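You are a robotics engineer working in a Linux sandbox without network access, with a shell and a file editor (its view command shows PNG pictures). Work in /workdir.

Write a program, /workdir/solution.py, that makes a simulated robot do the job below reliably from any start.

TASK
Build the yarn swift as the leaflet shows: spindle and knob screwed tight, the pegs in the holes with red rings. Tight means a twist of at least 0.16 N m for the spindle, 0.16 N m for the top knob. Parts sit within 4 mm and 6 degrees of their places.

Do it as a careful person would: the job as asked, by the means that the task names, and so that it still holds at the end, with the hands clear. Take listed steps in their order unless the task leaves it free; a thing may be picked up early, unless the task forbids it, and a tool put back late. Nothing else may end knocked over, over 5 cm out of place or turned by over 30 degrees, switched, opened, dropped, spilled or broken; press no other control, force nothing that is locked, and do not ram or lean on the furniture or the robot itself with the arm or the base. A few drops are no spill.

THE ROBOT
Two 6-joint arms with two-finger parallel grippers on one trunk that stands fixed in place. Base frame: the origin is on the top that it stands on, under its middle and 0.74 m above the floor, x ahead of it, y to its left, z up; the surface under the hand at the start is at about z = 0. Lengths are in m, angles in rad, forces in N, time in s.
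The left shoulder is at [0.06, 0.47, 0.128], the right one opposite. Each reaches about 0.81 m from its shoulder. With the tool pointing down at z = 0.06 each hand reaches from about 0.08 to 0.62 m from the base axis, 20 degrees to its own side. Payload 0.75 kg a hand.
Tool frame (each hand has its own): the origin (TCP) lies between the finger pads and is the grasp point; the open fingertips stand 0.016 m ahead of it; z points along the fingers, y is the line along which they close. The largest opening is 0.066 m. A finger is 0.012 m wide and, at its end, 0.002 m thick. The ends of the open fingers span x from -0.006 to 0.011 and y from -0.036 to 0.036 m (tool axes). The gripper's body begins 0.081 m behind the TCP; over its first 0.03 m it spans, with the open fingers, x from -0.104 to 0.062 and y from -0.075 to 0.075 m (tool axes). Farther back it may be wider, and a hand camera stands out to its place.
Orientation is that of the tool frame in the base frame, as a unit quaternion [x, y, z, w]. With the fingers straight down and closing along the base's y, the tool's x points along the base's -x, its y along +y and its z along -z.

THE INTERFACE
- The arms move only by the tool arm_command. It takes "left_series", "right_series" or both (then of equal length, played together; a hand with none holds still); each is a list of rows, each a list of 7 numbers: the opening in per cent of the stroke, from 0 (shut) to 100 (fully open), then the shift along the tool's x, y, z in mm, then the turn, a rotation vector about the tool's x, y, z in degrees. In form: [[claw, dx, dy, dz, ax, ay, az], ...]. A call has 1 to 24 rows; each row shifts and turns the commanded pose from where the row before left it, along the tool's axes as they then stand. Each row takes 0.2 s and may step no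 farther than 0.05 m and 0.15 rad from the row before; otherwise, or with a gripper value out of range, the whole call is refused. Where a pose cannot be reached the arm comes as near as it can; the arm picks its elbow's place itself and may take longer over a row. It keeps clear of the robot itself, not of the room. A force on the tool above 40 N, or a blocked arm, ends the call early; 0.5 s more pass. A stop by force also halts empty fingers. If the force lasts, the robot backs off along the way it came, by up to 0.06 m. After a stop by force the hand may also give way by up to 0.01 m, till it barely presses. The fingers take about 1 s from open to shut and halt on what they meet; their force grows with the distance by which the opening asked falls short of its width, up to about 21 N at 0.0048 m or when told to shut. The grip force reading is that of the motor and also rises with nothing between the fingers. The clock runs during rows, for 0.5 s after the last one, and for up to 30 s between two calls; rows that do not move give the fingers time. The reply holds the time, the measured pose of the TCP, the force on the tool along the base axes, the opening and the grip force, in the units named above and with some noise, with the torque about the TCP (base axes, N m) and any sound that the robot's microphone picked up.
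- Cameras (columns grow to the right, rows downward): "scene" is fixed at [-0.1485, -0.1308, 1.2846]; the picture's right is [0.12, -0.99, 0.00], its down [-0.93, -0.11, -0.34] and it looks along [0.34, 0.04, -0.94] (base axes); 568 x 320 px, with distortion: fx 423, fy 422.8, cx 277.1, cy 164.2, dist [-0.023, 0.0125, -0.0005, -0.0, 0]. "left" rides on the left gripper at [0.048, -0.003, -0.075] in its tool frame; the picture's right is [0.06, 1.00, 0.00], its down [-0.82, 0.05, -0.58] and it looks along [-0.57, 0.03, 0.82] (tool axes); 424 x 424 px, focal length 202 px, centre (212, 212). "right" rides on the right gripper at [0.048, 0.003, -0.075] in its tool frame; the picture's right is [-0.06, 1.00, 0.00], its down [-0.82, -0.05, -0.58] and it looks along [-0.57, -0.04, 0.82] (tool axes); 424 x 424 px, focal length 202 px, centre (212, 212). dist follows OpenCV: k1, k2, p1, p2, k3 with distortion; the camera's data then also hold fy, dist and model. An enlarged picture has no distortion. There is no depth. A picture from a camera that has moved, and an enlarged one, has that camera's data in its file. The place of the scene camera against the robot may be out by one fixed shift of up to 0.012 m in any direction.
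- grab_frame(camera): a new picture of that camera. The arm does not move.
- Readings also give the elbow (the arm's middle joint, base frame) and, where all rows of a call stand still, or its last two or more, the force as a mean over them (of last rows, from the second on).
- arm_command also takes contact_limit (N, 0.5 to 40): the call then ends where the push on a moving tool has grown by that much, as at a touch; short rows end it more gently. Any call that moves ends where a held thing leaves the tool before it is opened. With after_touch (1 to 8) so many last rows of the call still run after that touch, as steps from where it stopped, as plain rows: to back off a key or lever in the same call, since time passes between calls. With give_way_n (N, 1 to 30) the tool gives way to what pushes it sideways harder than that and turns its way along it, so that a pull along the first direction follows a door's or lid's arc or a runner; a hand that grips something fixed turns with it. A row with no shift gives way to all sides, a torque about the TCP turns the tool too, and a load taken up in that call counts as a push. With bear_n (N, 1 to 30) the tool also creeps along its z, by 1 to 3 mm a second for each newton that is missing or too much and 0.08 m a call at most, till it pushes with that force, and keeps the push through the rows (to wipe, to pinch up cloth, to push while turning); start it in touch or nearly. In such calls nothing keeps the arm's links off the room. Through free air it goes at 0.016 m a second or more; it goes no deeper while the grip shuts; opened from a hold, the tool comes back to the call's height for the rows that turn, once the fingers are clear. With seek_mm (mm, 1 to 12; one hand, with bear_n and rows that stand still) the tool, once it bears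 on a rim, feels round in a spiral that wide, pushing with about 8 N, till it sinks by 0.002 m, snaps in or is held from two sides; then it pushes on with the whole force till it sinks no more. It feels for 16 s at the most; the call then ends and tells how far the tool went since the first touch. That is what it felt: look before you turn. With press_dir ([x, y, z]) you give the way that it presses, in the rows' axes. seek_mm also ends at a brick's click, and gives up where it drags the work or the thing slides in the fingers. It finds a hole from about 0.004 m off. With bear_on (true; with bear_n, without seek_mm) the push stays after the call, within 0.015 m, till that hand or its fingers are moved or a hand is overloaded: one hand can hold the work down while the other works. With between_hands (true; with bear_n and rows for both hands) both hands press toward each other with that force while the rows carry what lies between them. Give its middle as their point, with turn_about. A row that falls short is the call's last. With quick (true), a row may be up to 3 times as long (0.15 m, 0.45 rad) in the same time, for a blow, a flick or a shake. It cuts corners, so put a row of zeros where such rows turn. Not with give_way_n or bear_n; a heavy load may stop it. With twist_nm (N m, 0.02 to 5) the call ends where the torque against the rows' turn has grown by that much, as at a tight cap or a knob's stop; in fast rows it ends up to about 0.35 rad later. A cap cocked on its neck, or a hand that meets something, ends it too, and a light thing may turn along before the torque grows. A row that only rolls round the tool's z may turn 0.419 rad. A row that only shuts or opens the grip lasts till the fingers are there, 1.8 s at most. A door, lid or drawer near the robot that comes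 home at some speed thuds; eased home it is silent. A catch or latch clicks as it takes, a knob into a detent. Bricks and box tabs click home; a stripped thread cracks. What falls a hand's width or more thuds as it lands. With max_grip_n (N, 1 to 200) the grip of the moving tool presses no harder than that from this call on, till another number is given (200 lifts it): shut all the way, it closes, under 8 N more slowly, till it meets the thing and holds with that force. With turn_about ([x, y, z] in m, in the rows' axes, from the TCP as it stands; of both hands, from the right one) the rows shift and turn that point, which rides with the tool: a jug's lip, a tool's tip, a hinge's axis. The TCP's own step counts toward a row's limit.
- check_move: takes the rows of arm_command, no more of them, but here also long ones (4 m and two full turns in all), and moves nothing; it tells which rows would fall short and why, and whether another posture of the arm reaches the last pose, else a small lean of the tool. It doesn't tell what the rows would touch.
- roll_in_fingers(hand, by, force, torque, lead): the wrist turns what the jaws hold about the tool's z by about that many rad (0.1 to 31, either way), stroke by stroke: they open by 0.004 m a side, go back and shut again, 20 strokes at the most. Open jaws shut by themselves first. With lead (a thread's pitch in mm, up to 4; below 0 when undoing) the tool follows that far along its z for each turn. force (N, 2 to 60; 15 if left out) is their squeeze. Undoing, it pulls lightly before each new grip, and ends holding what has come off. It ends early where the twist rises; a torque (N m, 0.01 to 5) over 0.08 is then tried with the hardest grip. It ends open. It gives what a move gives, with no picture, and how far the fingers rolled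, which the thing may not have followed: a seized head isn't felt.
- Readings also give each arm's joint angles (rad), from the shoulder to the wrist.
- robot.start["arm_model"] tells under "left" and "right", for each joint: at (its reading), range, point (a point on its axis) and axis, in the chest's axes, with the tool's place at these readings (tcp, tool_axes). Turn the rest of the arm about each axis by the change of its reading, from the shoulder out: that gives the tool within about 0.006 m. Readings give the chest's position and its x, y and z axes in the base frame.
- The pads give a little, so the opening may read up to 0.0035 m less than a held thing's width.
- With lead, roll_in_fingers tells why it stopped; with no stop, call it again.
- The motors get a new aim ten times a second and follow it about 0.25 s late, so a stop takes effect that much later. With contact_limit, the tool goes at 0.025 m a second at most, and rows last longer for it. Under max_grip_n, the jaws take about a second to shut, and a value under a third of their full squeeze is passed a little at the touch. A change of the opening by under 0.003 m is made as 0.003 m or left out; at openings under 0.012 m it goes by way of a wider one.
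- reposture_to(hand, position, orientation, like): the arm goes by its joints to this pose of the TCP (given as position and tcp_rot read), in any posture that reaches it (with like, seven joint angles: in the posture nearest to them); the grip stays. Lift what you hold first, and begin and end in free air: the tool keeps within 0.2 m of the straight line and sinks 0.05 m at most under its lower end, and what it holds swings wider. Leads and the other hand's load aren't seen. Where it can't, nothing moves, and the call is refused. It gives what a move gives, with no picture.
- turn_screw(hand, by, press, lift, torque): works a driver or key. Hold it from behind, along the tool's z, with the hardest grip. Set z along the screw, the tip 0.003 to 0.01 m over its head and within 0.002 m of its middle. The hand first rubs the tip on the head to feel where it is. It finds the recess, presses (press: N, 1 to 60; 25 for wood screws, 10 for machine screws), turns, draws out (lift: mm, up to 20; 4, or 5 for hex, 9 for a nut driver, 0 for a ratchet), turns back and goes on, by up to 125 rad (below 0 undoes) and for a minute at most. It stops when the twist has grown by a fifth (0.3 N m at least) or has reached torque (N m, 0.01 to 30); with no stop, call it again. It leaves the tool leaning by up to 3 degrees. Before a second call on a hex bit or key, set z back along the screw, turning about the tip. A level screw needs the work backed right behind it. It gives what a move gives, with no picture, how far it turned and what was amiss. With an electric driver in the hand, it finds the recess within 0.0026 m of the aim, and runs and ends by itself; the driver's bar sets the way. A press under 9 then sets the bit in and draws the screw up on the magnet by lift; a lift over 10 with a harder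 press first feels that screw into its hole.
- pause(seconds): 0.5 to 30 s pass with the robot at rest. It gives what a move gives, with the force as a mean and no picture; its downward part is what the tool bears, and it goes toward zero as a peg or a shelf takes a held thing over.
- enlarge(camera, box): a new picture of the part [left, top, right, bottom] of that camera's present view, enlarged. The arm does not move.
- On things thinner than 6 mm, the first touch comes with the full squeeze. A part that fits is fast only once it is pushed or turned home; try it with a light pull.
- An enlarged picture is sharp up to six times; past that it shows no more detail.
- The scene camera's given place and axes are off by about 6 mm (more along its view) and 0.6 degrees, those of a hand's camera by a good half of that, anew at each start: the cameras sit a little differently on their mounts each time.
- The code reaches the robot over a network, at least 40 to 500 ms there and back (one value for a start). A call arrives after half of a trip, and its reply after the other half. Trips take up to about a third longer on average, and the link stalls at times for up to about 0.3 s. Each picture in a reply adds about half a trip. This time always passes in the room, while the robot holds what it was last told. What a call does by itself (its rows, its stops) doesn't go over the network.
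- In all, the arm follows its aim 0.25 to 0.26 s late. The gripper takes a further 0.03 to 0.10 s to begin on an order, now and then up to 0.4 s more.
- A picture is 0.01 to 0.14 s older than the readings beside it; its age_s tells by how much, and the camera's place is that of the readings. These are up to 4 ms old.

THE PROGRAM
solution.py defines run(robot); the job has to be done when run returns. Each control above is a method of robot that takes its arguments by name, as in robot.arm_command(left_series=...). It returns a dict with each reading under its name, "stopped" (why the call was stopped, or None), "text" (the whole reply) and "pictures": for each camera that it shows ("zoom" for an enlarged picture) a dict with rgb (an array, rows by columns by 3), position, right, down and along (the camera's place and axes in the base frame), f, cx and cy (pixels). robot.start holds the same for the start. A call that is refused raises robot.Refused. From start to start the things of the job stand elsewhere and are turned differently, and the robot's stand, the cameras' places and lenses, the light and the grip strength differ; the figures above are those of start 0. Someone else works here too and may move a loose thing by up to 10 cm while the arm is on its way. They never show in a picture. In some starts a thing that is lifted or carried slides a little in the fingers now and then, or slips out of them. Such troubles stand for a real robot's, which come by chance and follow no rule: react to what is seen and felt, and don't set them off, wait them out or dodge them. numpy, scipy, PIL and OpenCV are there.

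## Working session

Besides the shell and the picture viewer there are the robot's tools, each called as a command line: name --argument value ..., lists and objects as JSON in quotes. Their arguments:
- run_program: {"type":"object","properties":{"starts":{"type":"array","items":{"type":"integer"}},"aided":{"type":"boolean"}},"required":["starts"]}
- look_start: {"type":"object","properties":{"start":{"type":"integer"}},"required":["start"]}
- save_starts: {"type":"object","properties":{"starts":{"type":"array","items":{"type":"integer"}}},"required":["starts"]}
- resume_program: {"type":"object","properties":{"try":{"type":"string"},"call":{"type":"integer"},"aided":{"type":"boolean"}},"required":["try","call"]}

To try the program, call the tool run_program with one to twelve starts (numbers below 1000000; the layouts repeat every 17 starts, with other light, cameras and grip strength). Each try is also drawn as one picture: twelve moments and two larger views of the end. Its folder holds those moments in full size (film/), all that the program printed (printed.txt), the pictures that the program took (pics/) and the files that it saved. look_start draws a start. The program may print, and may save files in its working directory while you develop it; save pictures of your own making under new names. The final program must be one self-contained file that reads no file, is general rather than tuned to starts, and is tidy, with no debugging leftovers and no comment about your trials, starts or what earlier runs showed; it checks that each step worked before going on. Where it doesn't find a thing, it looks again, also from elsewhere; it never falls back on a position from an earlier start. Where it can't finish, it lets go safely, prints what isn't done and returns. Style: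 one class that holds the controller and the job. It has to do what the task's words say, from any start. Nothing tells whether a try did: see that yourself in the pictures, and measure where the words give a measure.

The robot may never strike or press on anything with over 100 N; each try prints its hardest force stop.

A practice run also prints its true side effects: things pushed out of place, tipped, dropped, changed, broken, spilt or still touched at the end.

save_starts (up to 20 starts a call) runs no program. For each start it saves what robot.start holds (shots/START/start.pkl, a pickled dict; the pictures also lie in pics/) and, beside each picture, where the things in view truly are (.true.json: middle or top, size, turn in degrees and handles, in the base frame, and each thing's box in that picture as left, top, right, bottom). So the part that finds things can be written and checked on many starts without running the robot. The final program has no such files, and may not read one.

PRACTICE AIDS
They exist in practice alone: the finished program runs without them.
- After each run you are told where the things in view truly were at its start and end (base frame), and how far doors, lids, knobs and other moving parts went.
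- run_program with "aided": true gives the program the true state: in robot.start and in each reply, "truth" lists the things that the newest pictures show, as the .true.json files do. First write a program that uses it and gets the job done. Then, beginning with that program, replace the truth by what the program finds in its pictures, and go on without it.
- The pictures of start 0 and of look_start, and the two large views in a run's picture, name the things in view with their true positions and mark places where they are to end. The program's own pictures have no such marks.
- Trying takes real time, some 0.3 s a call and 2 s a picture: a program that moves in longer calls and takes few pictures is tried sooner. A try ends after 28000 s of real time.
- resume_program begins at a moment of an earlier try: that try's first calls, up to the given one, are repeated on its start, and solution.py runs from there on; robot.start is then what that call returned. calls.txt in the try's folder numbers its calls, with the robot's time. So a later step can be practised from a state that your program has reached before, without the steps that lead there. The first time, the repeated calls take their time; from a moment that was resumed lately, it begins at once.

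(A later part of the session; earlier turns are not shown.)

```bash
cd /workdir; cat src/d_motion.py
```

```text
# ----------------------------------------------------------------- the job

class Trouble(Exception):
    """A step did not go as planned."""


# Tool poses for the survey: x, y, z in cm; yaw, pitch and roll in degrees.
SURVEY = {
    "right": [(25, -50, 25, -80, -5, 0), (33, -44, 24, -20, -10, 15), (22, -38, 24, 10, 15, 0),
              (22, -22, 24, 0, 10, -20), (36, -22, 22, -35, -10, 10), (38, -19, 19, -70, -35, -20),
              (35, -17, 20, -60, 50, -40), (28, -6, 19, -15, 20, 0), (37, -22, 20, 50, 50, 15),
              (33, -10, 21, 50, -10, -15), (35, -25, 24, 85, -10, 20), (35, -18, 22, 90, -45, 35),
              (39, -4, 25, 180, -50, 10), (27, -18, 24, 165, -5, 0), (34, -44, 25, 150, -15, -10)],
    "left": [(27, 33, 25, 55, -15, 0), (36, 26, 24, 0, -5, -15), (21, 25, 24, -25, 10, 0),
             (21, 10, 22, 0, 10, 20), (36, 13, 22, 20, -10, -10), (37, -6, 19, 60, -30, 30),
             (38, -7, 29, 20, 40, 30), (29, 1, 18, 0, 15, 0), (32, 5, 20, -50, -10, 15),
             (35, 22, 24, -80, 0, -20), (39, 4, 26, -130, 15, -35), (27, 12, 23, -150, -5, 0),
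             (28, 16, 23, -140, -15, -40), (34, 33, 25, -135, -10, 10)],
}
TABLE = np.array([[-0.02, -0.7], [0.7, 0.5]])
SURVEYS_AT_MOST = 6
TRAVEL_ROOM = 18 * MM
OPENING = 16 * MM  # how much wider than a part the fingers are opened
# For picks in ever tighter places: that opening, the least room round the hand, and the fingers' leans in degrees.
LEEWAYS = [(OPENING, 3 * MM, (0,)), (9 * MM, 2 * MM, (0,)), (13 * MM, 2 * MM, (-12, 12)), (8 * MM, -MM, (0, -8, 8))]
STANDOFF = 60 * MM  # how far from a part the hand stops for a last look
HOVER = 40 * MM  # and how high over its place
# Where a part is sought in the fingers (mm along the tool's x and z, degrees about its y).
SLIPS = [(0, 0, 0), (3, 0, 0), (-3, 0, 0), (0, 4, 0), (0, -4, 0), (0, 0, 7), (0, 0, -7), (0, 8, 0), (0, 0, 15), (0, 0, -15)]
PECKS = [(0, 0), (0, 0), (1, 0), (-1, 0), (0, 1), (0, -1)]  # how far off its seen hole a peg is tried, in mm


def new_thing(name):
    return Record(name=name, shape=SHAPES[name], pose=None, in_tool=None, grip=None, rack=None, place=np.eye(4),
                  tight=False)


class SwiftBuilder:
    """The controller of both arms and the job that they do."""

    def __init__(self, robot):
        self.robot = robot
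        self.state = robot.start
        self.random = np.random.default_rng(0)
        self.offset = {hand: np.zeros(6) for hand in SIDES}  # true joint angles less their readings
        self.sag = {hand: np.zeros(6) for hand in SIDES}  # commands less the readings, friction aside
        self.command = {hand: self.reading(hand) for hand in SIDES}
        self.command_known = dict.fromkeys(SIDES, False)
        self.aim = {hand: self.joints(hand) for hand in SIDES}  # the joint angles last wanted
        self.lead = {hand: np.zeros(6) for hand in SIDES}  # what was added to them against friction
        self.claw = dict.fromkeys(SIDES, 100.0)
        self.told_mount = {hand: invert(self.reading(hand)) @ self.told_camera(robot.start["pictures"][hand])
                           for hand in SIDES}
        self.mount = dict(self.told_mount)
        self.lens = {hand: robot.start["pictures"][hand] for hand in SIDES}
        self.table = dict.fromkeys(SIDES)  # the table's colour in each camera
        self.bare = np.zeros(np.ceil((TABLE[1] - TABLE[0]) / CELL).astype(int))  # how often each spot was seen bare
        self.surveys = 0
        self.finished = False
        self.held = dict.fromkeys(SIDES)
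        self.foot = new_thing("foot")
        self.racks = [new_thing("rack") for _ in range(2)]
        self.parts = {name: new_thing(name) for name in ("pale arm", "dark arm", "spindle", "knob", "washer")}
        self.pegs = [new_thing("peg") for _ in range(4)]
        self.things = []  # those whose place is known
        self.swift = []  # those that are built in, in their order
        self.furniture = [block(np.eye(4), (-1, 1), (-1, 1), (0, 0.13)),
                          block(np.eye(4), (0.48, 1), (-1, 1), (0, 0.27))]

    def note(self, *words):
        pass

    # ---- readings

    def reading(self, hand):
        pose = shift(*self.state[f"{hand}_position"])
        pose[:3, :3] = Rotation.from_quat(self.state[f"{hand}_tcp_rot"]).as_matrix()
        return pose

    def joints(self, hand):
        return joints_for(hand, self.reading(hand)) + self.offset[hand]

    def tool(self, hand):
        return forward(hand, self.joints(hand))

    def gap(self, hand):
        return self.state[f"{hand}_finger_gap"]

    def balls(self, hand):
        return arm_balls(hand, self.joints(hand), self.gap(hand))[0]

    # ---- commands

    def update(self, reply):
        self.state = reply
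        for hand, thing in self.held.items():
            if thing and self.gap(hand) < thing.grip.width / 2 - MM:
                self.held[hand] = None
                thing.pose = shift(*carry(thing.pose, thing.shape.middle)[:2], 0) @ turn("z", yaw_of(thing.pose)) \
                    @ RESTS[thing.name][0]
                raise Trouble(f"the {thing.name} slipped out of the {hand} hand")
            if thing:
                thing.pose = self.tool(hand) @ thing.in_tool

    def rows_for(self, hand, poses):
        steps = [step_of(invert(a) @ b) for a, b in zip([self.command[hand], *poses], poses)]
        return [[self.claw[hand], *np.round(np.r_[step[:3] / MM, step[3:] / DEG], 5).tolist()] for step in steps]

    def play(self, hand, poses, **options):
        """Command the poses in turn. Returns why the arm stopped early, or None."""
        for first in range(0, len(poses), 24):
            batch = poses[first:first + 24]
            self.state = self.robot.arm_command(**{f"{hand}_series": self.rows_for(hand, batch)}, **options)
            stop = self.state["stopped"] or ("out of reach" if "out of reach" in self.state["text"] else None)
            self.command[hand] = batch[-1]
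            if stop:
                self.note("stop", hand, stop[:150])
                self.command[hand], self.aim[hand] = self.reading(hand), self.joints(hand)
                self.command_known[hand] = "now the measured one" in stop
                row = re.search(r"row (\d+).*on the row's line", stop)
                if row:
                    end = batch[int(row.group(1)) - 1]
                    along = unit(batch[-1][:3, 3] - batch[max(int(row.group(1)) - 4, 0)][:3, 3])
                    behind = along * (along @ (self.command[hand] - end)[:3, 3])
                    self.command[hand] = shift(*behind) @ end
            self.update(self.state)
            if stop:
                return stop
        return None

    def commands_for(self, hand, path):
        """Command poses for a path of true joint angles, in steps that a row allows."""
        poses, last = [], joints_for(hand, self.command[hand])
        for q in path:
            q = q - self.offset[hand] + self.sag[hand]
            step = step_of(invert(forward(hand, last)) @ forward(hand, q))
            count = 1 + int(max(np.linalg.norm(step[:3]) / 0.045, np.linalg.norm(step[3:]) / 0.14))
            poses += [forward(hand, between) for between in np.linspace(last, q, count + 1)[1:]]
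            last = q
        return poses

    def follow(self, hand, path, **options):
        return self.play(hand, self.commands_for(hand, path), **options)

    def set_gap(self, hand, gap):
        claw = float(np.clip(100 * gap / FULL_GAP, 0, 100))
        if claw != self.claw[hand]:
            self.claw[hand] = claw
            self.play(hand, [self.command[hand]])

    def pin_command(self, hand):
        """After a stop the commanded pose is only roughly known: set it anew, in free air."""
        if not self.command_known[hand]:
            pose = self.command[hand]
            try:
                self.update(self.robot.reposture_to(
                    hand=hand, position=pose[:3, 3].tolist(), like=self.state[f"{hand}_joint angles"],
                    orientation=Rotation.from_matrix(pose[:3, :3]).as_quat().tolist()))
            except self.robot.Refused:
                return
            self.command_known[hand] = True

    # ---- keeping clear

    def obstacles(self, without=()):
        things = [thing for thing in self.things if not any(thing is other for other in without)]
        return robot_blocks() + self.furniture + [item for thing in things for item in thing.shape.blocks(thing.pose)]

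    def room_test(self, hand, gap=None, without=None, floor=0.02):
        """A function that gives the least distance from anything at given joint angles.

        With a gap it is for planning: the hand counts as empty, and the other arm as out of the way."""
        load = self.held[hand] if gap is None else None
        blocks = self.obstacles([load, without]) + [block(np.eye(4), (-1, 1), (-1, 1), (-1, floor))]
        other = self.balls(OTHER[hand]) if gap is None else None

        def room(q):
            balls, tool = arm_balls(hand, q, self.gap(hand) if gap is None else gap)
            least = np.inf
            if load:
                skin = np.c_[carry(tool @ load.in_tool, load.shape.skin), np.zeros(len(load.shape.skin))]
                least = ball_distance(skin, balls[-9:])
                balls = np.vstack([balls, skin])
            if other is not None:
                least = min(least, ball_distance(balls, other))
            return min(least, (distances(blocks, balls[:, :3]) - balls[:, 3]).min())
        return room

    def within_range(self, hand, pose, spare=0.0):
        """The joint angles for pose, or None where the arm can't take it."""
        q = joints_for(hand, pose)
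        low, high = joint_range(hand)
        read = q - self.offset[hand]
        return q if (read > low + spare).all() and (read < high - spare).all() else None

    def route(self, hand, goal):
        """Joint angles to pass through so that the arm and its load touch nothing."""
        start, room = self.joints(hand), self.room_test(hand)
        ends = [(q, room(q) - 3 * MM) for q in (start, goal)]
        low, high = joint_range(hand) + self.offset[hand]

        def free(a, b):
            count = 2 + int(np.abs((b - a) * (1, 1, 1, 0.6, 0.6, 0.4)).sum() / 0.04)
            for q in self.random.permutation(np.linspace(a, b, count)):
                if room(q) < min(TRAVEL_ROOM, *(need + 0.03 * np.abs(q - end).max() for end, need in ends)):
                    return False
            return True

        def raised(q, height):
            return np.clip(joints_for(hand, shift(0, 0, height) @ forward(hand, q)), low, high)

        if free(start, goal):
            return [goal]
        trees = [[[start]], [[goal]]]
        for attempt in range(240):
            near, far = trees[attempt % 2], trees[1 - attempt % 2]
            if attempt < 8:
                q = raised(near[0][0], 0.04 * (1 + attempt // 2))
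            else:
                q = raised(start + self.random.uniform() * (goal - start), self.random.uniform(0, 0.2))
                q = np.clip(q + self.random.normal(size=6) * (0.2, 0.1, 0.1, 0.2, 0.2, 0.6), low, high)
            nearest = [sorted(tree, key=lambda branch: np.abs(branch[-1] - q).sum())[:3] for tree in (near, far)]
            branch = next((branch + [q] for branch in nearest[0] if free(branch[-1], q)), None)
            if branch:
                near.append(branch)
                rest = next((rest for rest in nearest[1] if free(rest[-1], q)), None)
                if rest:
                    path = (branch + rest[::-1])[::1 if attempt % 2 == 0 else -1]
                    for index in range(len(path) - 2, 0, -1):
                        if free(path[index - 1], path[index + 1]):
                            del path[index]
                    return path[1:]
        raise Trouble(f"no free way for the {hand} arm")

    # ---- moving

    def travel(self, hand, goal):
        """Go to the joint angles goal through free air."""
        if goal is None or self.room_test(hand, floor=0)(goal) < MM:
            raise Trouble(f"the {hand} arm can't get to its goal")
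        self.pin_command(hand)
        corners = [self.joints(hand)] + self.route(hand, goal)
        path = []
        for a, b in zip(corners, corners[1:]):
            probes = [forward(hand, q) for q in np.linspace(a, b, 9)]
            steps = np.array([step_of(invert(p) @ r) for p, r in zip(probes, probes[1:])])
            rows = 8 * max(np.linalg.norm(steps[:, :3], axis=1).max() / 0.035,
                           np.linalg.norm(steps[:, 3:], axis=1).max() / 0.135)
            pace = np.r_[0.4, np.ones(int(np.ceil(max(rows - 1.2, 0)))), 0.6, 0.25]
            path += [a + (b - a) * share for share in np.cumsum(pace) / pace.sum()]
        stop = self.follow(hand, path)
        if stop:
            raise Trouble(f"the {hand} arm was stopped on its way: {stop}")
        moved = np.clip((corners[-1] - corners[-2]) / 0.02, -1, 1)
        self.sag[hand] += 0.7 * (goal - self.joints(hand) - FRICTION * moved)
        self.aim[hand], self.lead[hand] = self.joints(hand), FRICTION * moved

    def land(self, hand, pose, point=(0, 0, 0), away=UP, within=1.2 * MM):
        """Come to rest at pose, always from the same side, till the tool's point is within this of its line."""
        room = self.room_test(hand)
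        for attempt in range(9):
            wanted = shift(*away * (6 * MM if attempt == 0 and within < MM else 0)) @ pose
            goal = joints_for(hand, wanted)
            back = joints_for(hand, shift(*0.012 * away) @ wanted) - goal
            backs = [np.sign(back + 1e-3 * SIDES[hand]) * np.maximum(np.abs(back), least) * (side, 1, 1, 1, 1, 1)
                     for least in (0.032, 0.02) for side in (1, -1)]
            back = max(backs, key=lambda back: min(room(goal + back), 4 * MM))
            self.aim[hand], self.lead[hand] = goal, -FRICTION * np.sign(back)
            path = [goal + self.lead[hand] + back * share for share in (1, 1, 0.7, 0.45, 0.25, 0.1, 0, 0)]
            stop = self.follow(hand, path)
            if stop:
                raise Trouble(f"the {hand} arm was stopped near its goal: {stop}")
            miss = carry(self.tool(hand), point) - carry(pose, point)
            self.note("  land", miss / MM)
            if max(np.linalg.norm(np.cross(miss, away)), 0.4 * abs(miss @ away)) < within * (1 + 0.1 * attempt):
                return
            self.sag[hand] += max(0.9 / (1 + attempt), 0.3) * (goal - self.joints(hand))

    def trace(self, hand, poses, **options):
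        """Pass through the tool poses, leading each joint against its friction."""
        path = []
        for pose in poses:
            q = joints_for(hand, pose)
            self.lead[hand] = np.clip(15 * (q - self.aim[hand]), -FRICTION, FRICTION)
            self.aim[hand] = q
            path.append(q + self.lead[hand])
        return self.follow(hand, path, **options)

    def slide(self, hand, way, step=6 * MM, **options):
        """Shift the tool along a straight line, by this much in each row."""
        start, count = forward(hand, self.aim[hand]), int(np.ceil(np.linalg.norm(way) / step))
        return self.trace(hand, [shift(*way * (index + 1) / count) @ start for index in range(count)], **options)

    def relax(self, hand):
        """Stop pressing: command the place where the tool is."""
        self.aim[hand], self.lead[hand] = self.joints(hand), np.zeros(6)
        self.follow(hand, [self.aim[hand]])

    def park(self, hand):
        goal = joints_for(hand, pointing([0.27, 0.54 * SIDES[hand], 0.28], 0))
        if np.abs(goal - self.joints(hand)).max() > 0.1:
            self.travel(hand, goal)

    # ---- looking

    @staticmethod
    def told_camera(shot):
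        pose = shift(*shot["position"])
        pose[:3, :3] = Rotation.from_matrix(np.transpose([shot["right"], shot["down"], shot["along"]])).as_matrix()
        return pose

    def place_camera(self, picture):
        """Give the picture its true camera pose and that of the tool."""
        read = joints_for(picture.hand, picture.told @ invert(self.told_mount[picture.hand]))
        picture.tool = forward(picture.hand, read + self.offset[picture.hand])
        picture.camera = picture.tool @ self.mount[picture.hand]

    def photograph(self, hand, point=None, radius=0.0):
        """A picture by this hand's camera, enlarged to the ball of radius round point if that is given."""
        whole = self.lens[hand]
        if point is None:
            shot = self.robot.grab_frame(camera=hand)["pictures"][hand]
        else:
            view = Record(camera=self.tool(hand) @ self.mount[hand], f=whole["f"], centre=(whole["cx"], whole["cy"]))
            place, depth = project(view, point)
            side = whole["rgb"].shape[0]
            half = int(np.clip(1.15 * whole["f"] * radius / max(depth, 0.02), side / 12 + 1, side / 2))
            left, top = np.clip(place - half, 0, side - 2 * half).astype(int).tolist()
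            shot = self.robot.enlarge(camera=hand, box=[left, top, left + 2 * half, top + 2 * half])["pictures"]["zoom"]
        picture = Record(hand=hand, rgb=np.asarray(shot["rgb"]), f=shot["f"], told=self.told_camera(shot),
                         centre=np.array([shot["cx"], shot["cy"]]) - 0.5,
                         robot=np.vstack([self.balls(side) for side in SIDES]), table=self.table[hand])
        picture.tone = np.log(cv2.GaussianBlur(picture.rgb.astype(np.float32), (0, 0), 0.7) + 25)
        self.place_camera(picture)
        return picture

    def survey(self):
        """Pictures of the whole table by the hands that are empty."""
        pictures = []
        self.surveys += 1
        for hand in SIDES:
            if self.held[hand]:
                continue
            self.park(OTHER[hand])
            self.set_gap(hand, FULL_GAP)
            for x, y, z, yaw, pitch, roll in SURVEY[hand]:
                pose = pointing(np.array([x, y, z]) / 100, yaw * DEG, pitch * DEG) @ turn("x", roll * DEG)
                q = self.within_range(hand, pose)
                if q is not None and self.room_test(hand)(q) > TRAVEL_ROOM:
                    self.travel(hand, q)
                    pictures.append(self.photograph(hand))
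                    pictures[-1].mount = invert(self.reading(hand)) @ pictures[-1].told
        return pictures

    def calibrate(self, pictures):
        """Fit the joints' offsets and the cameras' mounts so that the pictures agree. Returns the points seen."""
        for hand in SIDES:
            steps = [step_of(invert(self.told_mount[hand]) @ item.mount) for item in pictures if item.hand == hand]
            self.told_mount[hand] = self.told_mount[hand] @ nudge(np.mean(steps, 0))
        matches = match_pictures(pictures)
        spread = np.repeat([0.04, 0.004, 0.006], [6, 3, 3])

        def misses(values):
            for hand, own in zip(SIDES, values.reshape(2, -1) * spread):
                self.offset[hand], self.mount[hand] = own[:6], self.told_mount[hand] @ nudge(own[6:])
            for picture in pictures:
                self.place_camera(picture)
            return meet(np.array([picture.camera for picture in pictures]), matches)

        values = np.zeros(24)
        for scale in (50e-3, 25e-3, 12e-3, 6e-3, 3e-3, 2e-3, 2e-3, 2e-3):
            miss = misses(values)[3]
            slopes = np.array([(misses(values + 1e-4 * axis)[3] - miss) / 1e-4 for axis in np.eye(24)])
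            weights = min(1, 300 / max(len(miss), 1)) / (scale**2 + miss**2)
            values -= np.linalg.solve(slopes * weights @ slopes.T + np.eye(24), slopes @ (weights * miss) + values)
        points, _, sine, miss = misses(values)
        good = np.abs(miss) < 3e-3
        self.note("calibration", len(pictures), len(miss), good.sum(), (values.reshape(2, -1) * spread / MM).round(1))
        if good.sum() < 100:
            raise Trouble("the pictures show too little to calibrate the arms")
        return points[good & (sine > 0.25)]

    def go_to_view(self, hand, point, distance, without=(), unlike=(), slant=30 * DEG):
        """Bring the camera to where it sees point, from a direction unlike the given ones. Returns that direction."""
        now, room, options = self.joints(hand), self.room_test(hand), []
        aim = np.array([-np.sin(10 * DEG), 0, np.cos(10 * DEG)])
        for away, yaw, pitch in itertools.product((1, 0.8, 1.35, 1.8), range(0, 360, 15), (-45, -30, -10, 10, 25, 40, 55)):
            pose = pointing(point, yaw * DEG, pitch * DEG) @ shift(*-(self.mount[hand][:3, 3] + away * distance * aim))
            q = self.within_range(hand, pose, 0.03)
            sight = pose[:3, :3] @ aim
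            if q is not None and all(sight @ other < np.cos(38 * DEG) for other in unlike):
                cost = 0.5 * np.abs(q - now).max() + 3 * abs(away - 1) + 3 * abs(np.arccos(-sight[2]) - slant)
                options.append((cost, q, sight, away * distance))
        blocks, other = self.obstacles([*without, self.held[hand]]), self.balls(OTHER[hand])
        for _, q, sight, length in sorted(options, key=lambda option: option[0]):
            line = np.c_[point - np.outer(np.linspace(0.015, length, 30), sight), np.zeros(30)]
            if min(distances(blocks, line[:, :3]).min(), ball_distance(line, other)) > 4 * MM \
                    and room(q) > TRAVEL_ROOM + 5 * MM:
                self.travel(hand, q)
                return sight
        return None
```

```bash
cd /workdir; cat src/e_find.py src/f_plan.py
```

```text
    # ---- finding things

    def blocks_of(self, without):
        return [item for thing in self.things if not any(thing is other for other in without)
                for item in thing.shape.blocks(thing.pose)]

    def count_votes(self, pictures, centre=None, radius=0.0):
        """The colour votes for the whole table or round centre; notes where the table is bare."""
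        first, last = np.zeros(2, int), np.array(self.bare.shape)
        if centre is not None:
            first, last = (np.clip((centre[:2] + side * radius - TABLE[0]) / CELL, 0, last).astype(int) for side in (-1, 1))
        grid = vote(pictures, TABLE[0] + first * CELL, last - first)
        self.bare[first[0]:last[0], first[1]:last[1]] += grid.votes[:, :, 0, COLOURS.index("table")]
        return grid

    def is_bare(self, points):
        cells = np.clip(np.rint((points[..., :2] - TABLE[0]) / CELL).astype(int), 0, np.array(self.bare.shape) - 1)
        return self.bare[cells[..., 0], cells[..., 1]] > 0.8

    def detect(self, thing, pictures, grid=None, guesses=(), least=FAIR):
        """Look for the thing at the guessed poses and where the votes suggest it. Sets its pose if it is there."""
        hiding, guesses = self.blocks_of([thing]) + robot_blocks(), list(guesses)
        if grid:
            guesses += candidates(grid, thing.name, hiding + self.furniture)[:16]
        if grid and self.swift and thing.shape.size < 0.06:
            guesses += [pose for pose in candidates(grid, thing.name, hiding, FOOT_TOP)
                        if np.linalg.norm(carry(pose, thing.shape.middle)[:2] - self.foot.pose[:2, 3]) < 0.075]
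        pose, score = find(pictures, thing.name, guesses, hiding)
        self.note("detect", thing.name, round(score, 2), pose is not None and describe(thing.shape, pose))
        if score < least:
            return False
        thing.pose = upright_spin(thing.shape, pose)
        if not self.known(thing):
            self.things.append(thing)
        return True

    def forget(self, thing):
        self.things = [other for other in self.things if other is not thing]

    def stock(self, rack, pictures):
        """Note the pegs that stand in the rack."""
        for peg in self.pegs:
            if peg.rack is rack:
                self.forget(peg)
                peg.rack = None
        for side in (-1, 1):
            peg = next((peg for peg in self.pegs if not self.known(peg)), None)
            if peg and self.detect(peg, pictures, guesses=[rack.pose @ shift(side * 50 * MM, 0, 8 * MM)], least=0.25):
                peg.rack = rack

    def known(self, thing):
        return any(thing is other for other in self.things)

    def take_stock(self, pictures):
        """Find in pictures of the whole table whatever is not known yet."""
        grid = self.count_votes(pictures)
        for thing in [self.foot, *self.racks, *self.parts.values(), *self.pegs]:
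            if not self.known(thing) and self.detect(thing, pictures, grid) and thing.name == "rack":
                self.stock(thing, pictures)

    def lookers(self, point):
        """The hands in the order in which they should look at point: empty ones first, then the nearer one."""
        return sorted(SIDES, key=lambda hand: (bool(self.held[hand]), np.linalg.norm(shoulder(hand) - point)))

    def views_of(self, point, distance, radii, count, without=()):
        """Pictures from several directions, enlarged to each of the radii (None: whole) round point."""
        sights, pictures = [], []
        for hand in self.lookers(point):
            if not sights:
                self.park(OTHER[hand])
                self.set_gap(hand, 0 if self.held[hand] else FULL_GAP)
                while len(sights) < count and (sight := self.go_to_view(hand, point, distance, without, sights)) is not None:
                    sights.append(sight)
                    pictures += [self.photograph(hand, point if radius else None, radius) for radius in radii]
        return pictures

    def close_ups(self, thing):
        point, size = carry(thing.pose, thing.shape.middle), thing.shape.size
        if thing is self.foot:
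            point, size = point + 0.035 * UP, max(0.09, *(other.shape.size for other in self.swift))
        radii = [size + 0.015] + [0.05] * int(size > 0.1)
        return self.views_of(point, 0.16 + 0.3 * size, radii, 2, [thing, *self.swift])

    def look_round(self, thing, points):
        """Look for the thing round the points."""
        pictures = [picture for point in points
                    for picture in self.views_of(point * (1, 1, 0) + 0.02 * UP, 0.24, [None], 4 // len(points), [thing])]
        return self.detect(thing, pictures, self.count_votes(pictures, np.mean(points, 0), 0.2 + thing.shape.size))

    def search(self, thing):
        """Find a thing that isn't where it was: round that place, all over the table, then under the loose arms."""
        self.note("search", thing.name)
        self.forget(thing)
        if thing.rack:
            rack, thing.rack = thing.rack, None
            self.measure(rack)
            raise Trouble("a peg is not where it was in its rack")
        if thing.pose is not None and self.look_round(thing, [carry(thing.pose, thing.shape.middle)]):
            return
        if self.surveys < SURVEYS_AT_MOST:
            self.take_stock(self.survey())
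        for arm in (self.parts["dark arm"], self.parts["pale arm"]):
            if not self.known(thing) and thing.name == "washer" and self.known(arm):
                place = arm.pose
                self.set_aside(arm, [block(place, (-0.23, 0.23), (-0.04, 0.04), (-0.03, 0.03))])
                self.look_round(thing, carry(place, [[-0.11, 0, 0], [0.11, 0, 0]]))
        if not self.known(thing):
            raise Trouble(f"the {thing.name} is nowhere to be seen")

    def measure(self, thing):
        """Measure from close by how the thing lies, searching for it if it has gone. Returns the pictures."""
        missed = []
        for _ in range(4):
            if not self.known(thing):
                self.search(thing)
            pictures = self.close_ups(thing)
            near = fit(pictures, thing.shape, thing.pose, (0.02, 0.02, MM, 0.001, 0.001, 0.1), 12 * MM)[0]
            if self.detect(thing, pictures, guesses=other_rests(thing) + [near], least=CLOSE_UP_GRADES.get(thing.name, 0.45)):
                if thing.name in GRIPS and thing.name != "washer" and not thing.rack:
                    thing.pose = upright_spin(thing.shape, right_way_up(pictures, thing, self.blocks_of([thing])))
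                if thing.name == "rack":
                    self.stock(thing, self.views_of(thing.pose[:3, 3] + 0.06 * UP, 0.22, [0.1], 2, [thing, *self.pegs]))
                return pictures
            middle = carry(thing.pose, thing.shape.middle)
            if thing.shape.size < 0.06 and any(np.linalg.norm(middle - other) < 0.012 for other in missed):
                self.furniture += thing.shape.blocks(thing.pose)  # something else that only looks like it
            missed.append(middle)
            self.forget(thing)
        raise Trouble(f"the {thing.name} could not be measured")

    # ---- planning

    def posture_cost(self, hand, tool):
        """How awkward the tool pose is for the arm; infinite out of its range."""
        q = self.within_range(hand, tool, 0.01)
        if q is None:
            return np.inf
        low, high = joint_range(hand) + self.offset[hand]
        return 0.4 * np.exp(-np.minimum(q - low, high - q) / 0.08).sum() + 0.1 * abs(q[3]) + 0.03 * abs(q[5])

    def best_grasp(self, hand, thing, pose, grip, rise, screwing=False, leeway=LEEWAYS[0]):
        """The best way for this hand to have this grip on the thing at pose and to lift it by rise, or None."""
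        opening, margin, leans = leeway
        pads, gap, options = grip.tool @ shift(0, 0, 8 * MM), grip.width + opening, []
        for angle, lean in itertools.product(range(0, 360, 15 if thing.shape.round else 180), leans):
            spin = turn("z", angle * DEG) @ pads @ turn("x", lean * DEG) @ invert(pads)
            tool = pose @ spin @ grip.tool
            cost = grip.cost + 0.5 * (1 + tool[2, 2]) + self.posture_cost(hand, tool)
            if screwing and cost < np.inf:
                cost += abs(joints_for(hand, tool)[5] + STROKE / 2)
            options.append((cost, spin, tool))
        floor = min(carry(pose, thing.shape.skin)[:, 2].min(), 5 * MM) - 6 * MM
        best, room = None, None
        for cost, spin, tool in sorted(options, key=lambda option: option[0]):
            if cost >= (best.cost if best else np.inf):
                break
            room = room or self.room_test(hand, gap, thing, floor)
            stations = [tool, shift(0, 0, rise) @ tool, tool @ shift(0, 0, -STANDOFF), tool @ shift(0, 0, -STANDOFF / 2)]
            if screwing:
                stations += [tool @ turn("z", roll - joints_for(hand, tool)[5]) for roll in np.linspace(-1, 1, 7) * STROKE / 2]
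            least = np.inf
            for station in stations:
                q = self.within_range(hand, station, 0.01) if least >= margin else None
                least = -1 if q is None else min(least, room(q))
            if least >= margin:
                tips = tool_balls(tool, gap)[:, :3]
                cost += 4 * MM / max(least, MM + least / 2) + 0.3 * (~self.is_bare(tips[tips[:, 2] < 13 * MM])).sum()
                if not best or cost < best.cost:
                    best = Record(cost=cost, hand=hand, grip=grip, spin=spin, gap=gap)
        return best

    def grasps(self, thing, pose, leeway=LEEWAYS[0]):
        found = [self.best_grasp(hand, thing, pose, grip, 35 * MM, False, leeway) for hand in SIDES for grip in GRIPS[thing.name]]
        return sorted(filter(None, found), key=lambda grasp: grasp.cost)

    def picks(self, thing):
        """The grasps that the thing can be taken with, or the one that it is held with."""
        if self.holder(thing):
            return [Record(cost=0.0, hand=self.holder(thing), grip=thing.grip)]
        return next(filter(None, (self.grasps(thing, thing.pose, leeway) for leeway in LEEWAYS)), [])

    def puts(self, thing, pose):
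        """The grasps with which the thing can be built in at pose."""
        found = [self.best_grasp(hand, thing, pose, grip, SEATS[thing.name].depth + HOVER, thing.name in SCREWS)
                 for hand in SIDES for grip in GRIPS[thing.name] if grip.final]
        return sorted(filter(None, found), key=lambda grasp: grasp.cost)

    def meeting(self, thing, pick, put):
        """Where one hand can pass the thing to the other: the giver's joint angles and the taker's spin, or None."""
        def sweep(tool, width):
            return np.vstack([tool_balls(tool, width)] + [tool_balls(tool @ shift(0, 0, -back), width + OPENING)
                                                          for back in (0, 0.015, 0.03, 0.05)])

        giving = sweep(pick.grip.tool, pick.grip.width)
        spins = [turn("z", spin * DEG) for spin in range(0, 360, 45 if thing.shape.round else 180)]
        spins = [(spin, ball_distance(giving, sweep(spin @ put.grip.tool, put.grip.width))) for spin in spins]
        spins = [(spin, room) for spin, room in spins if room > 2 * MM]
        random, options = np.random.default_rng(0), []
        for _ in range(1500 if spins else 0):
            *point, yaw, pitch, roll = random.uniform((0.22, -0.15, 0.17, -np.pi, 0, -np.pi), (0.4, 0.15, 0.27, np.pi, 1.6, np.pi))
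            giver = pointing(point, yaw, pitch) @ turn("z", roll)
            cost = self.posture_cost(pick.hand, giver) + self.posture_cost(pick.hand, giver @ shift(0, 0, -STANDOFF))
            for spin, room in spins if cost < np.inf else ():
                taker = giver @ invert(pick.grip.tool) @ spin @ put.grip.tool
                more = self.posture_cost(put.hand, taker) + self.posture_cost(put.hand, taker @ shift(0, 0, -STANDOFF))
                options.append((cost + more + 4 * MM / room + giver[2, 2] + taker[2, 2] + 3 * point[2], giver, taker, spin))
        blocks = self.obstacles([thing])
        for cost, giver, taker, spin in sorted(options, key=lambda option: option[0])[:40]:
            arms = [(hand, joints_for(hand, tool @ shift(0, 0, -back)))
                    for hand, tool in ((pick.hand, giver), (put.hand, taker)) for back in (0, STANDOFF)]
            first, second = (arm_balls(*arms[index], FULL_GAP)[0][-14:] for index in (0, 2))
            skin = carry(giver @ invert(pick.grip.tool), thing.shape.skin)
            if cost < np.inf and min(self.room_test(hand, FULL_GAP, thing)(q) for hand, q in arms) > 0.025 \
                    and min(ball_distance(first, second), distances(blocks, skin).min(), skin[:, 2].min() - 0.03) > 0.025:
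                return Record(q=arms[0][1], spin=spin)
        return None

    def best_way(self, thing, picks, puts):
        """The best pair of a pick and a put, by one hand or with a handover, or None."""
        pairs = [(pick.cost + put.cost + 1.5 * (pick.hand != put.hand), pick, put) for pick in picks for put in puts
                 if pick.hand != put.hand and thing.name != "washer" or pick.hand == put.hand and pick.grip is put.grip]
        for index, (cost, pick, put) in enumerate(sorted(pairs, key=lambda pair: pair[0])):
            meeting = self.meeting(thing, pick, put) if pick.hand != put.hand and index < 30 else None
            if meeting or pick.hand == put.hand:
                return Record(cost=cost, pick=pick, put=put, meeting=meeting)
        return None

    def free_spots(self, thing, keep_off):
        """Poses in which the thing could lie on the bare table, the nearest first."""
        shape = thing.shape
        rest = resting(thing.name, *{"spindle": (14.5, 90), "peg": (9, 88)}.get(thing.name, (shape.middle[2] / MM,)))
        skin = carry(rest, shape.skin)
        round_it = np.vstack([skin + [x, y, 0] for x in (-0.02, 0, 0.02) for y in (-0.02, 0, 0.02)])
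        blocks, spots = self.obstacles([thing]) + list(keep_off), []
        yaws = range(0, 1 if thing.name in ("washer", "knob") else 180, 15)
        for x, y, yaw in itertools.product(np.arange(0.14, 0.5, 0.02), np.arange(-0.56, 0.44, 0.02), yaws):
            place = shift(x, y, 0) @ turn("z", yaw * DEG)
            if self.is_bare(place[:3, 3]) and self.is_bare(carry(place, round_it)).all():
                room = distances(blocks, carry(place, skin)).min()
                if room > 0.025:
                    far = np.linalg.norm(place[:2, 3] - thing.pose[:2, 3]) + np.linalg.norm(place[:2, 3] - self.foot.pose[:2, 3])
                    spots.append((far + 0.008 / room, place @ rest))
        spots = sorted(spots, key=lambda spot: spot[0])
        while spots:
            yield spots[0][1]
            spots = [spot for spot in spots if np.linalg.norm(spot[1][:2] - spots[0][1][:2]) > 0.05]

    def cross_yaw(self):
        """The way to lay the pale arm so that both arms lie clear and every part can be brought to its place."""
        arms = [self.parts["pale arm"], self.parts["dark arm"]]
        blocks, options = self.obstacles([self.foot, *self.parts.values()]), []
        for yaw in np.arange(0, 180, 4) * DEG:
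            seats = [shift(*self.foot.pose[:3, 3]) @ turn("z", yaw) @ SEATS[arm.name].place for arm in arms]
            skin = np.vstack([carry(seat, arms[0].shape.skin) for seat in seats])
            room = min(distances(blocks, skin + height * UP).min() for height in (0, 0.03, 0.06))
            if room > 6 * MM:
                options.append((0.03 / min(room, 0.06), yaw, seats))
        best = (np.inf, None)
        for cost, yaw, seats in sorted(options, key=lambda option: option[0])[:30]:
            with self.supposing(arms):
                for thing, seat in zip(arms, seats):
                    if cost < best[0]:
                        cost += self.effort(thing, seat)
                        thing.pose = seat
                if cost < best[0] and self.known(self.parts["knob"]):
                    cost += 0.5 * min([pick.cost for pick in self.picks(self.parts["knob"])] + [40])
                for seat, side in itertools.product(seats, (-1, 1)):
                    hole = seat @ shift(side * 0.15, 0, 0) @ SEATS["peg"].place
                    if cost < best[0]:
                        cost += 0.5 * min([put.cost for put in self.puts(self.pegs[0], hole)] + [40])
            best = min(best, (cost, yaw), key=lambda item: item[0])
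        self.note("cross", best)
        if best[1] is None:
            raise Trouble("the arms have no room on the foot")
        return best[1]

    @contextlib.contextmanager
    def supposing(self, things):
        """Within this, the things' poses may be changed on trial."""
        poses = [thing.pose for thing in things]
        try:
            yield
        finally:
            for thing, pose in zip(things, poses):
                thing.pose = pose

    def effort(self, thing, pose):
        """Roughly how hard it is to bring the thing to pose."""
        picks, puts = self.picks(thing) if self.known(thing) else [], self.puts(thing, pose)
        costs = [pick.cost + put.cost + 2.5 * (pick.hand != put.hand or pick.grip is not put.grip)
                 for pick in picks for put in puts]
        return min(costs + [put.cost + 20 for put in puts] + [100])

    def can_screw(self, foot, margin):
        """Whether the screws can be turned with the foot at this pose, and anywhere within margin of it."""
        return all(any(all(self.best_grasp(hand, self.parts[name], shift(x, y, 0) @ foot @ SEATS[name].place, GRIPS[name][0],
                                           10 * MM + HOVER, True) for x, y in margin * np.array([(-1, 0), (1, 0), (0, -1), (0, 1)]))
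                       for hand in SIDES) for name in SCREWS if not self.parts[name].tight)

    def best_shove(self):
        """How to push the foot a short way to where its screws can be turned: the hand, its pose and the way."""
        blocks, centre = self.obstacles(self.swift), self.foot.pose[:3, 3]
        skin = np.vstack([carry(thing.pose, thing.shape.skin) for thing in self.swift]
                         + [ring_points(centre + 0.015 * UP, 0.075, 36)[0]])
        for length, angle in itertools.product((0.02, 0.03, 0.04, 0.06, 0.08, 0.11), np.arange(0, 360, 15) * DEG):
            ahead = np.array([np.cos(angle), np.sin(angle), 0])
            if distances(blocks, skin + length * ahead).min() < 5 * MM \
                    or not self.can_screw(shift(*length * ahead) @ self.foot.pose, 8 * MM):
                continue
            for pitch, hand, side, behind in itertools.product((0, -20, 20, -35, 35), SIDES, (0, np.pi), (0.08, 0.09, 0.1)):
                tool = pointing(centre - behind * ahead + 0.014 * UP, angle + side, pitch * DEG) @ shift(*-FINGERTIP)
                room, beside = self.room_test(hand, FULL_GAP, None, 0), self.room_test(hand, FULL_GAP, self.foot, 0)
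                qs = [self.within_range(hand, pose, 0.01) for pose in (
                    tool, tool @ shift(0, 0, -STANDOFF), shift(*(length + 0.015) * ahead) @ tool)]
                if all(q is not None for q in qs) and min(room(qs[0]), room(qs[1]), beside(qs[2])) > 4 * MM:
                    balls = tool_balls(tool, FULL_GAP)
                    gap = (distances(self.foot.shape.blocks(self.foot.pose), balls[:, :3]) - balls[:, 3]).min()
                    return hand, tool, (length + gap + 4 * MM) * ahead
        raise Trouble("the foot stands where the screws can't be turned")
```

```bash
cd /workdir; cat src/g_handle.py src/i_run.py
```

```text
    # ---- handling

    def last_look(self, hand, thing):
        """The thing's pose as this hand's camera sees it now."""
        picture = self.photograph(hand, carry(thing.pose, thing.shape.middle), min(thing.shape.size, 0.06) + 0.012)
        pose, score = grade([picture], thing.shape, thing.pose, self.blocks_of([thing]), 3)
        self.note("last look", thing.name, round(score, 2), step_of(invert(thing.pose) @ pose) / ([MM] * 3 + [DEG] * 3))
        if score < DIM:
            raise Trouble(f"the {thing.name} is no longer where it was")
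        return pose

    def reach_in(self, hand, tool):
        """Bring the open fingers to the pose tool, along its z axis."""
        self.land(hand, tool @ shift(0, 0, -34 * MM), FINGERTIP, -tool[:3, 2])
        self.advance(hand, tool)

    def advance(self, hand, tool):
        ahead = tool[:3, 2]
        for _ in range(3):
            short = (tool - self.tool(hand))[:3, 3] @ ahead
            if abs(short) < 1.3 * MM or self.slide(hand, short * ahead, contact_limit=12):
                break
        self.note("reached", (invert(tool) @ self.tool(hand))[:3, 3] / MM)
        if (tool - self.tool(hand))[:3, 3] @ ahead > 4 * MM:
            raise Trouble(f"the {hand} fingers met something")

    def close_on(self, hand, thing, pose, grip):
        """Shut the fingers on the thing at pose and check that they have it."""
        gap = self.gap(hand)
        self.set_gap(hand, 0)
        self.note("gap", thing.name, self.gap(hand) / MM)
        if not -4 * MM < self.gap(hand) - grip.width < 2.5 * MM:
            self.set_gap(hand, gap)
            raise Trouble(f"the {hand} fingers missed the {thing.name}")
        miss = (invert(self.tool(hand)) @ pose @ grip.tool)[:3, 3]
        self.held = {side: None if other is thing else other for side, other in self.held.items()}
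        self.held[hand] = thing
        thing.grip, thing.in_tool, thing.rack = grip, shift(miss[0], 0, miss[2]) @ invert(grip.tool), None
        self.update(self.state)

    def grasp(self, thing, plan, spin):
        hand, grip = plan.hand, plan.grip
        self.set_gap(hand, plan.gap)
        self.travel(hand, joints_for(hand, thing.pose @ spin @ grip.tool @ shift(0, 0, -STANDOFF)))
        pose = self.last_look(hand, thing) @ spin
        self.reach_in(hand, pose @ grip.tool)
        self.close_on(hand, thing, pose, grip)

    def back_off(self, hand, gap):
        """Open the fingers and draw them back."""
        self.relax(hand)
        self.held[hand] = None
        self.set_gap(hand, gap)
        self.slide(hand, -STANDOFF * self.tool(hand)[:3, 2], 10 * MM)

    def inspect(self, hand):
        """Measure how the thing lies in the fingers."""
        thing = self.held[hand]
        picture = self.photograph(hand, carry(thing.pose, thing.shape.middle), min(thing.shape.size, 0.05) + 0.01)
        frame = picture.tool @ shift(0, 0, 8 * MM)
        best, quality = None, 0.0
        for x, z, pitch in SLIPS:
            guess = frame @ shift(x * MM, 0, z * MM) @ turn("y", pitch * DEG) @ invert(frame) @ picture.tool @ thing.in_tool
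            pose, score = fit([picture], thing.shape, guess, (4 * MM, MM, 4 * MM, 0.01, 0.08, 0.01), frame=frame)
            if score > quality + 0.03:
                best, quality = pose, score
            if quality > PLAIN:
                break
        if quality < DIM:
            raise Trouble(f"the {thing.name} can't be made out in the fingers")
        self.note("in hand", thing.name, round(quality, 2),
                  step_of(invert(picture.tool) @ best @ thing.grip.tool) / ([MM] * 3 + [DEG] * 3))
        thing.in_tool = invert(picture.tool) @ best
        self.update(self.state)

    def pick_up(self, thing, pick):
        self.park(OTHER[pick.hand])
        self.grasp(thing, pick, pick.spin)
        self.slide(pick.hand, 35 * MM * UP)
        self.inspect(pick.hand)

    def hand_over(self, thing, way):
        giver, taker = way.pick.hand, way.put.hand
        self.travel(giver, way.meeting.q)
        self.grasp(thing, way.put, way.meeting.spin)
        self.back_off(giver, way.pick.grip.width + OPENING)
        self.park(giver)
        self.inspect(taker)

    def carry_along(self, thing, way):
        """Get the thing into the hand that is to put it down."""
        if not self.holder(thing):
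            self.pick_up(thing, way.pick)
        if way.meeting:
            self.hand_over(thing, way)

    def holder(self, thing):
        return next((hand for hand in SIDES if self.held[hand] is thing), None)

    def lower(self, hand, level, press=4 * MM):
        """Lower the held thing till it bears on something. Returns how far its origin then is above level."""
        while True:
            high = self.held[hand].pose[2, 3] - level
            lag = (self.tool(hand) - forward(hand, self.aim[hand]))[2, 3]
            if lag > press or high < -8 * MM or self.slide(hand, (lag - press - 2 * MM) * UP, 3 * MM):
                return high

    def put_down(self, hand, pose):
        thing = self.held[hand]
        tool = pose @ invert(thing.in_tool)
        self.travel(hand, joints_for(hand, shift(0, 0, 30 * MM) @ tool))
        self.trace(hand, [shift(0, 0, height * MM) @ tool for height in (24, 18, 12, 8)])
        self.lower(hand, pose[2, 3], 2.5 * MM)
        self.back_off(hand, thing.grip.width + OPENING)

    def recover(self):
        """Bring both hands into free air after a step that went wrong."""
        for hand in sorted(SIDES, key=lambda hand: bool(self.held[hand])):
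            thing, room = self.held[hand], self.room_test(hand)
            if room(self.joints(hand)) > 12 * MM:
                continue
            if thing and not self.built(thing):
                self.relax(hand)
                for _ in range(4):
                    if room(self.joints(hand)) < 12 * MM:
                        self.slide(hand, 20 * MM * UP)
            else:
                self.back_off(hand, max(self.gap(hand) + OPENING * bool(thing), self.claw[hand] / 100 * FULL_GAP))

    def build(self):
        """Take the steps in turn, each again if it goes wrong. Returns those that are not done."""
        failures = []
        while steps := self.steps_left():
            words, method, arguments = steps[0]
            if failures.count(words) > 7:
                break
            try:
                if self.swift:
                    self.locate_swift()
                method(*arguments)
            except (Trouble, self.robot.Refused) as trouble:
                print(f"While {words}: {trouble}")
                self.note("TROUBLE", trouble)
                failures.append(words)
                with contextlib.suppress(Trouble, self.robot.Refused):
                    self.recover()
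        return [words for words, _, _ in steps]
```

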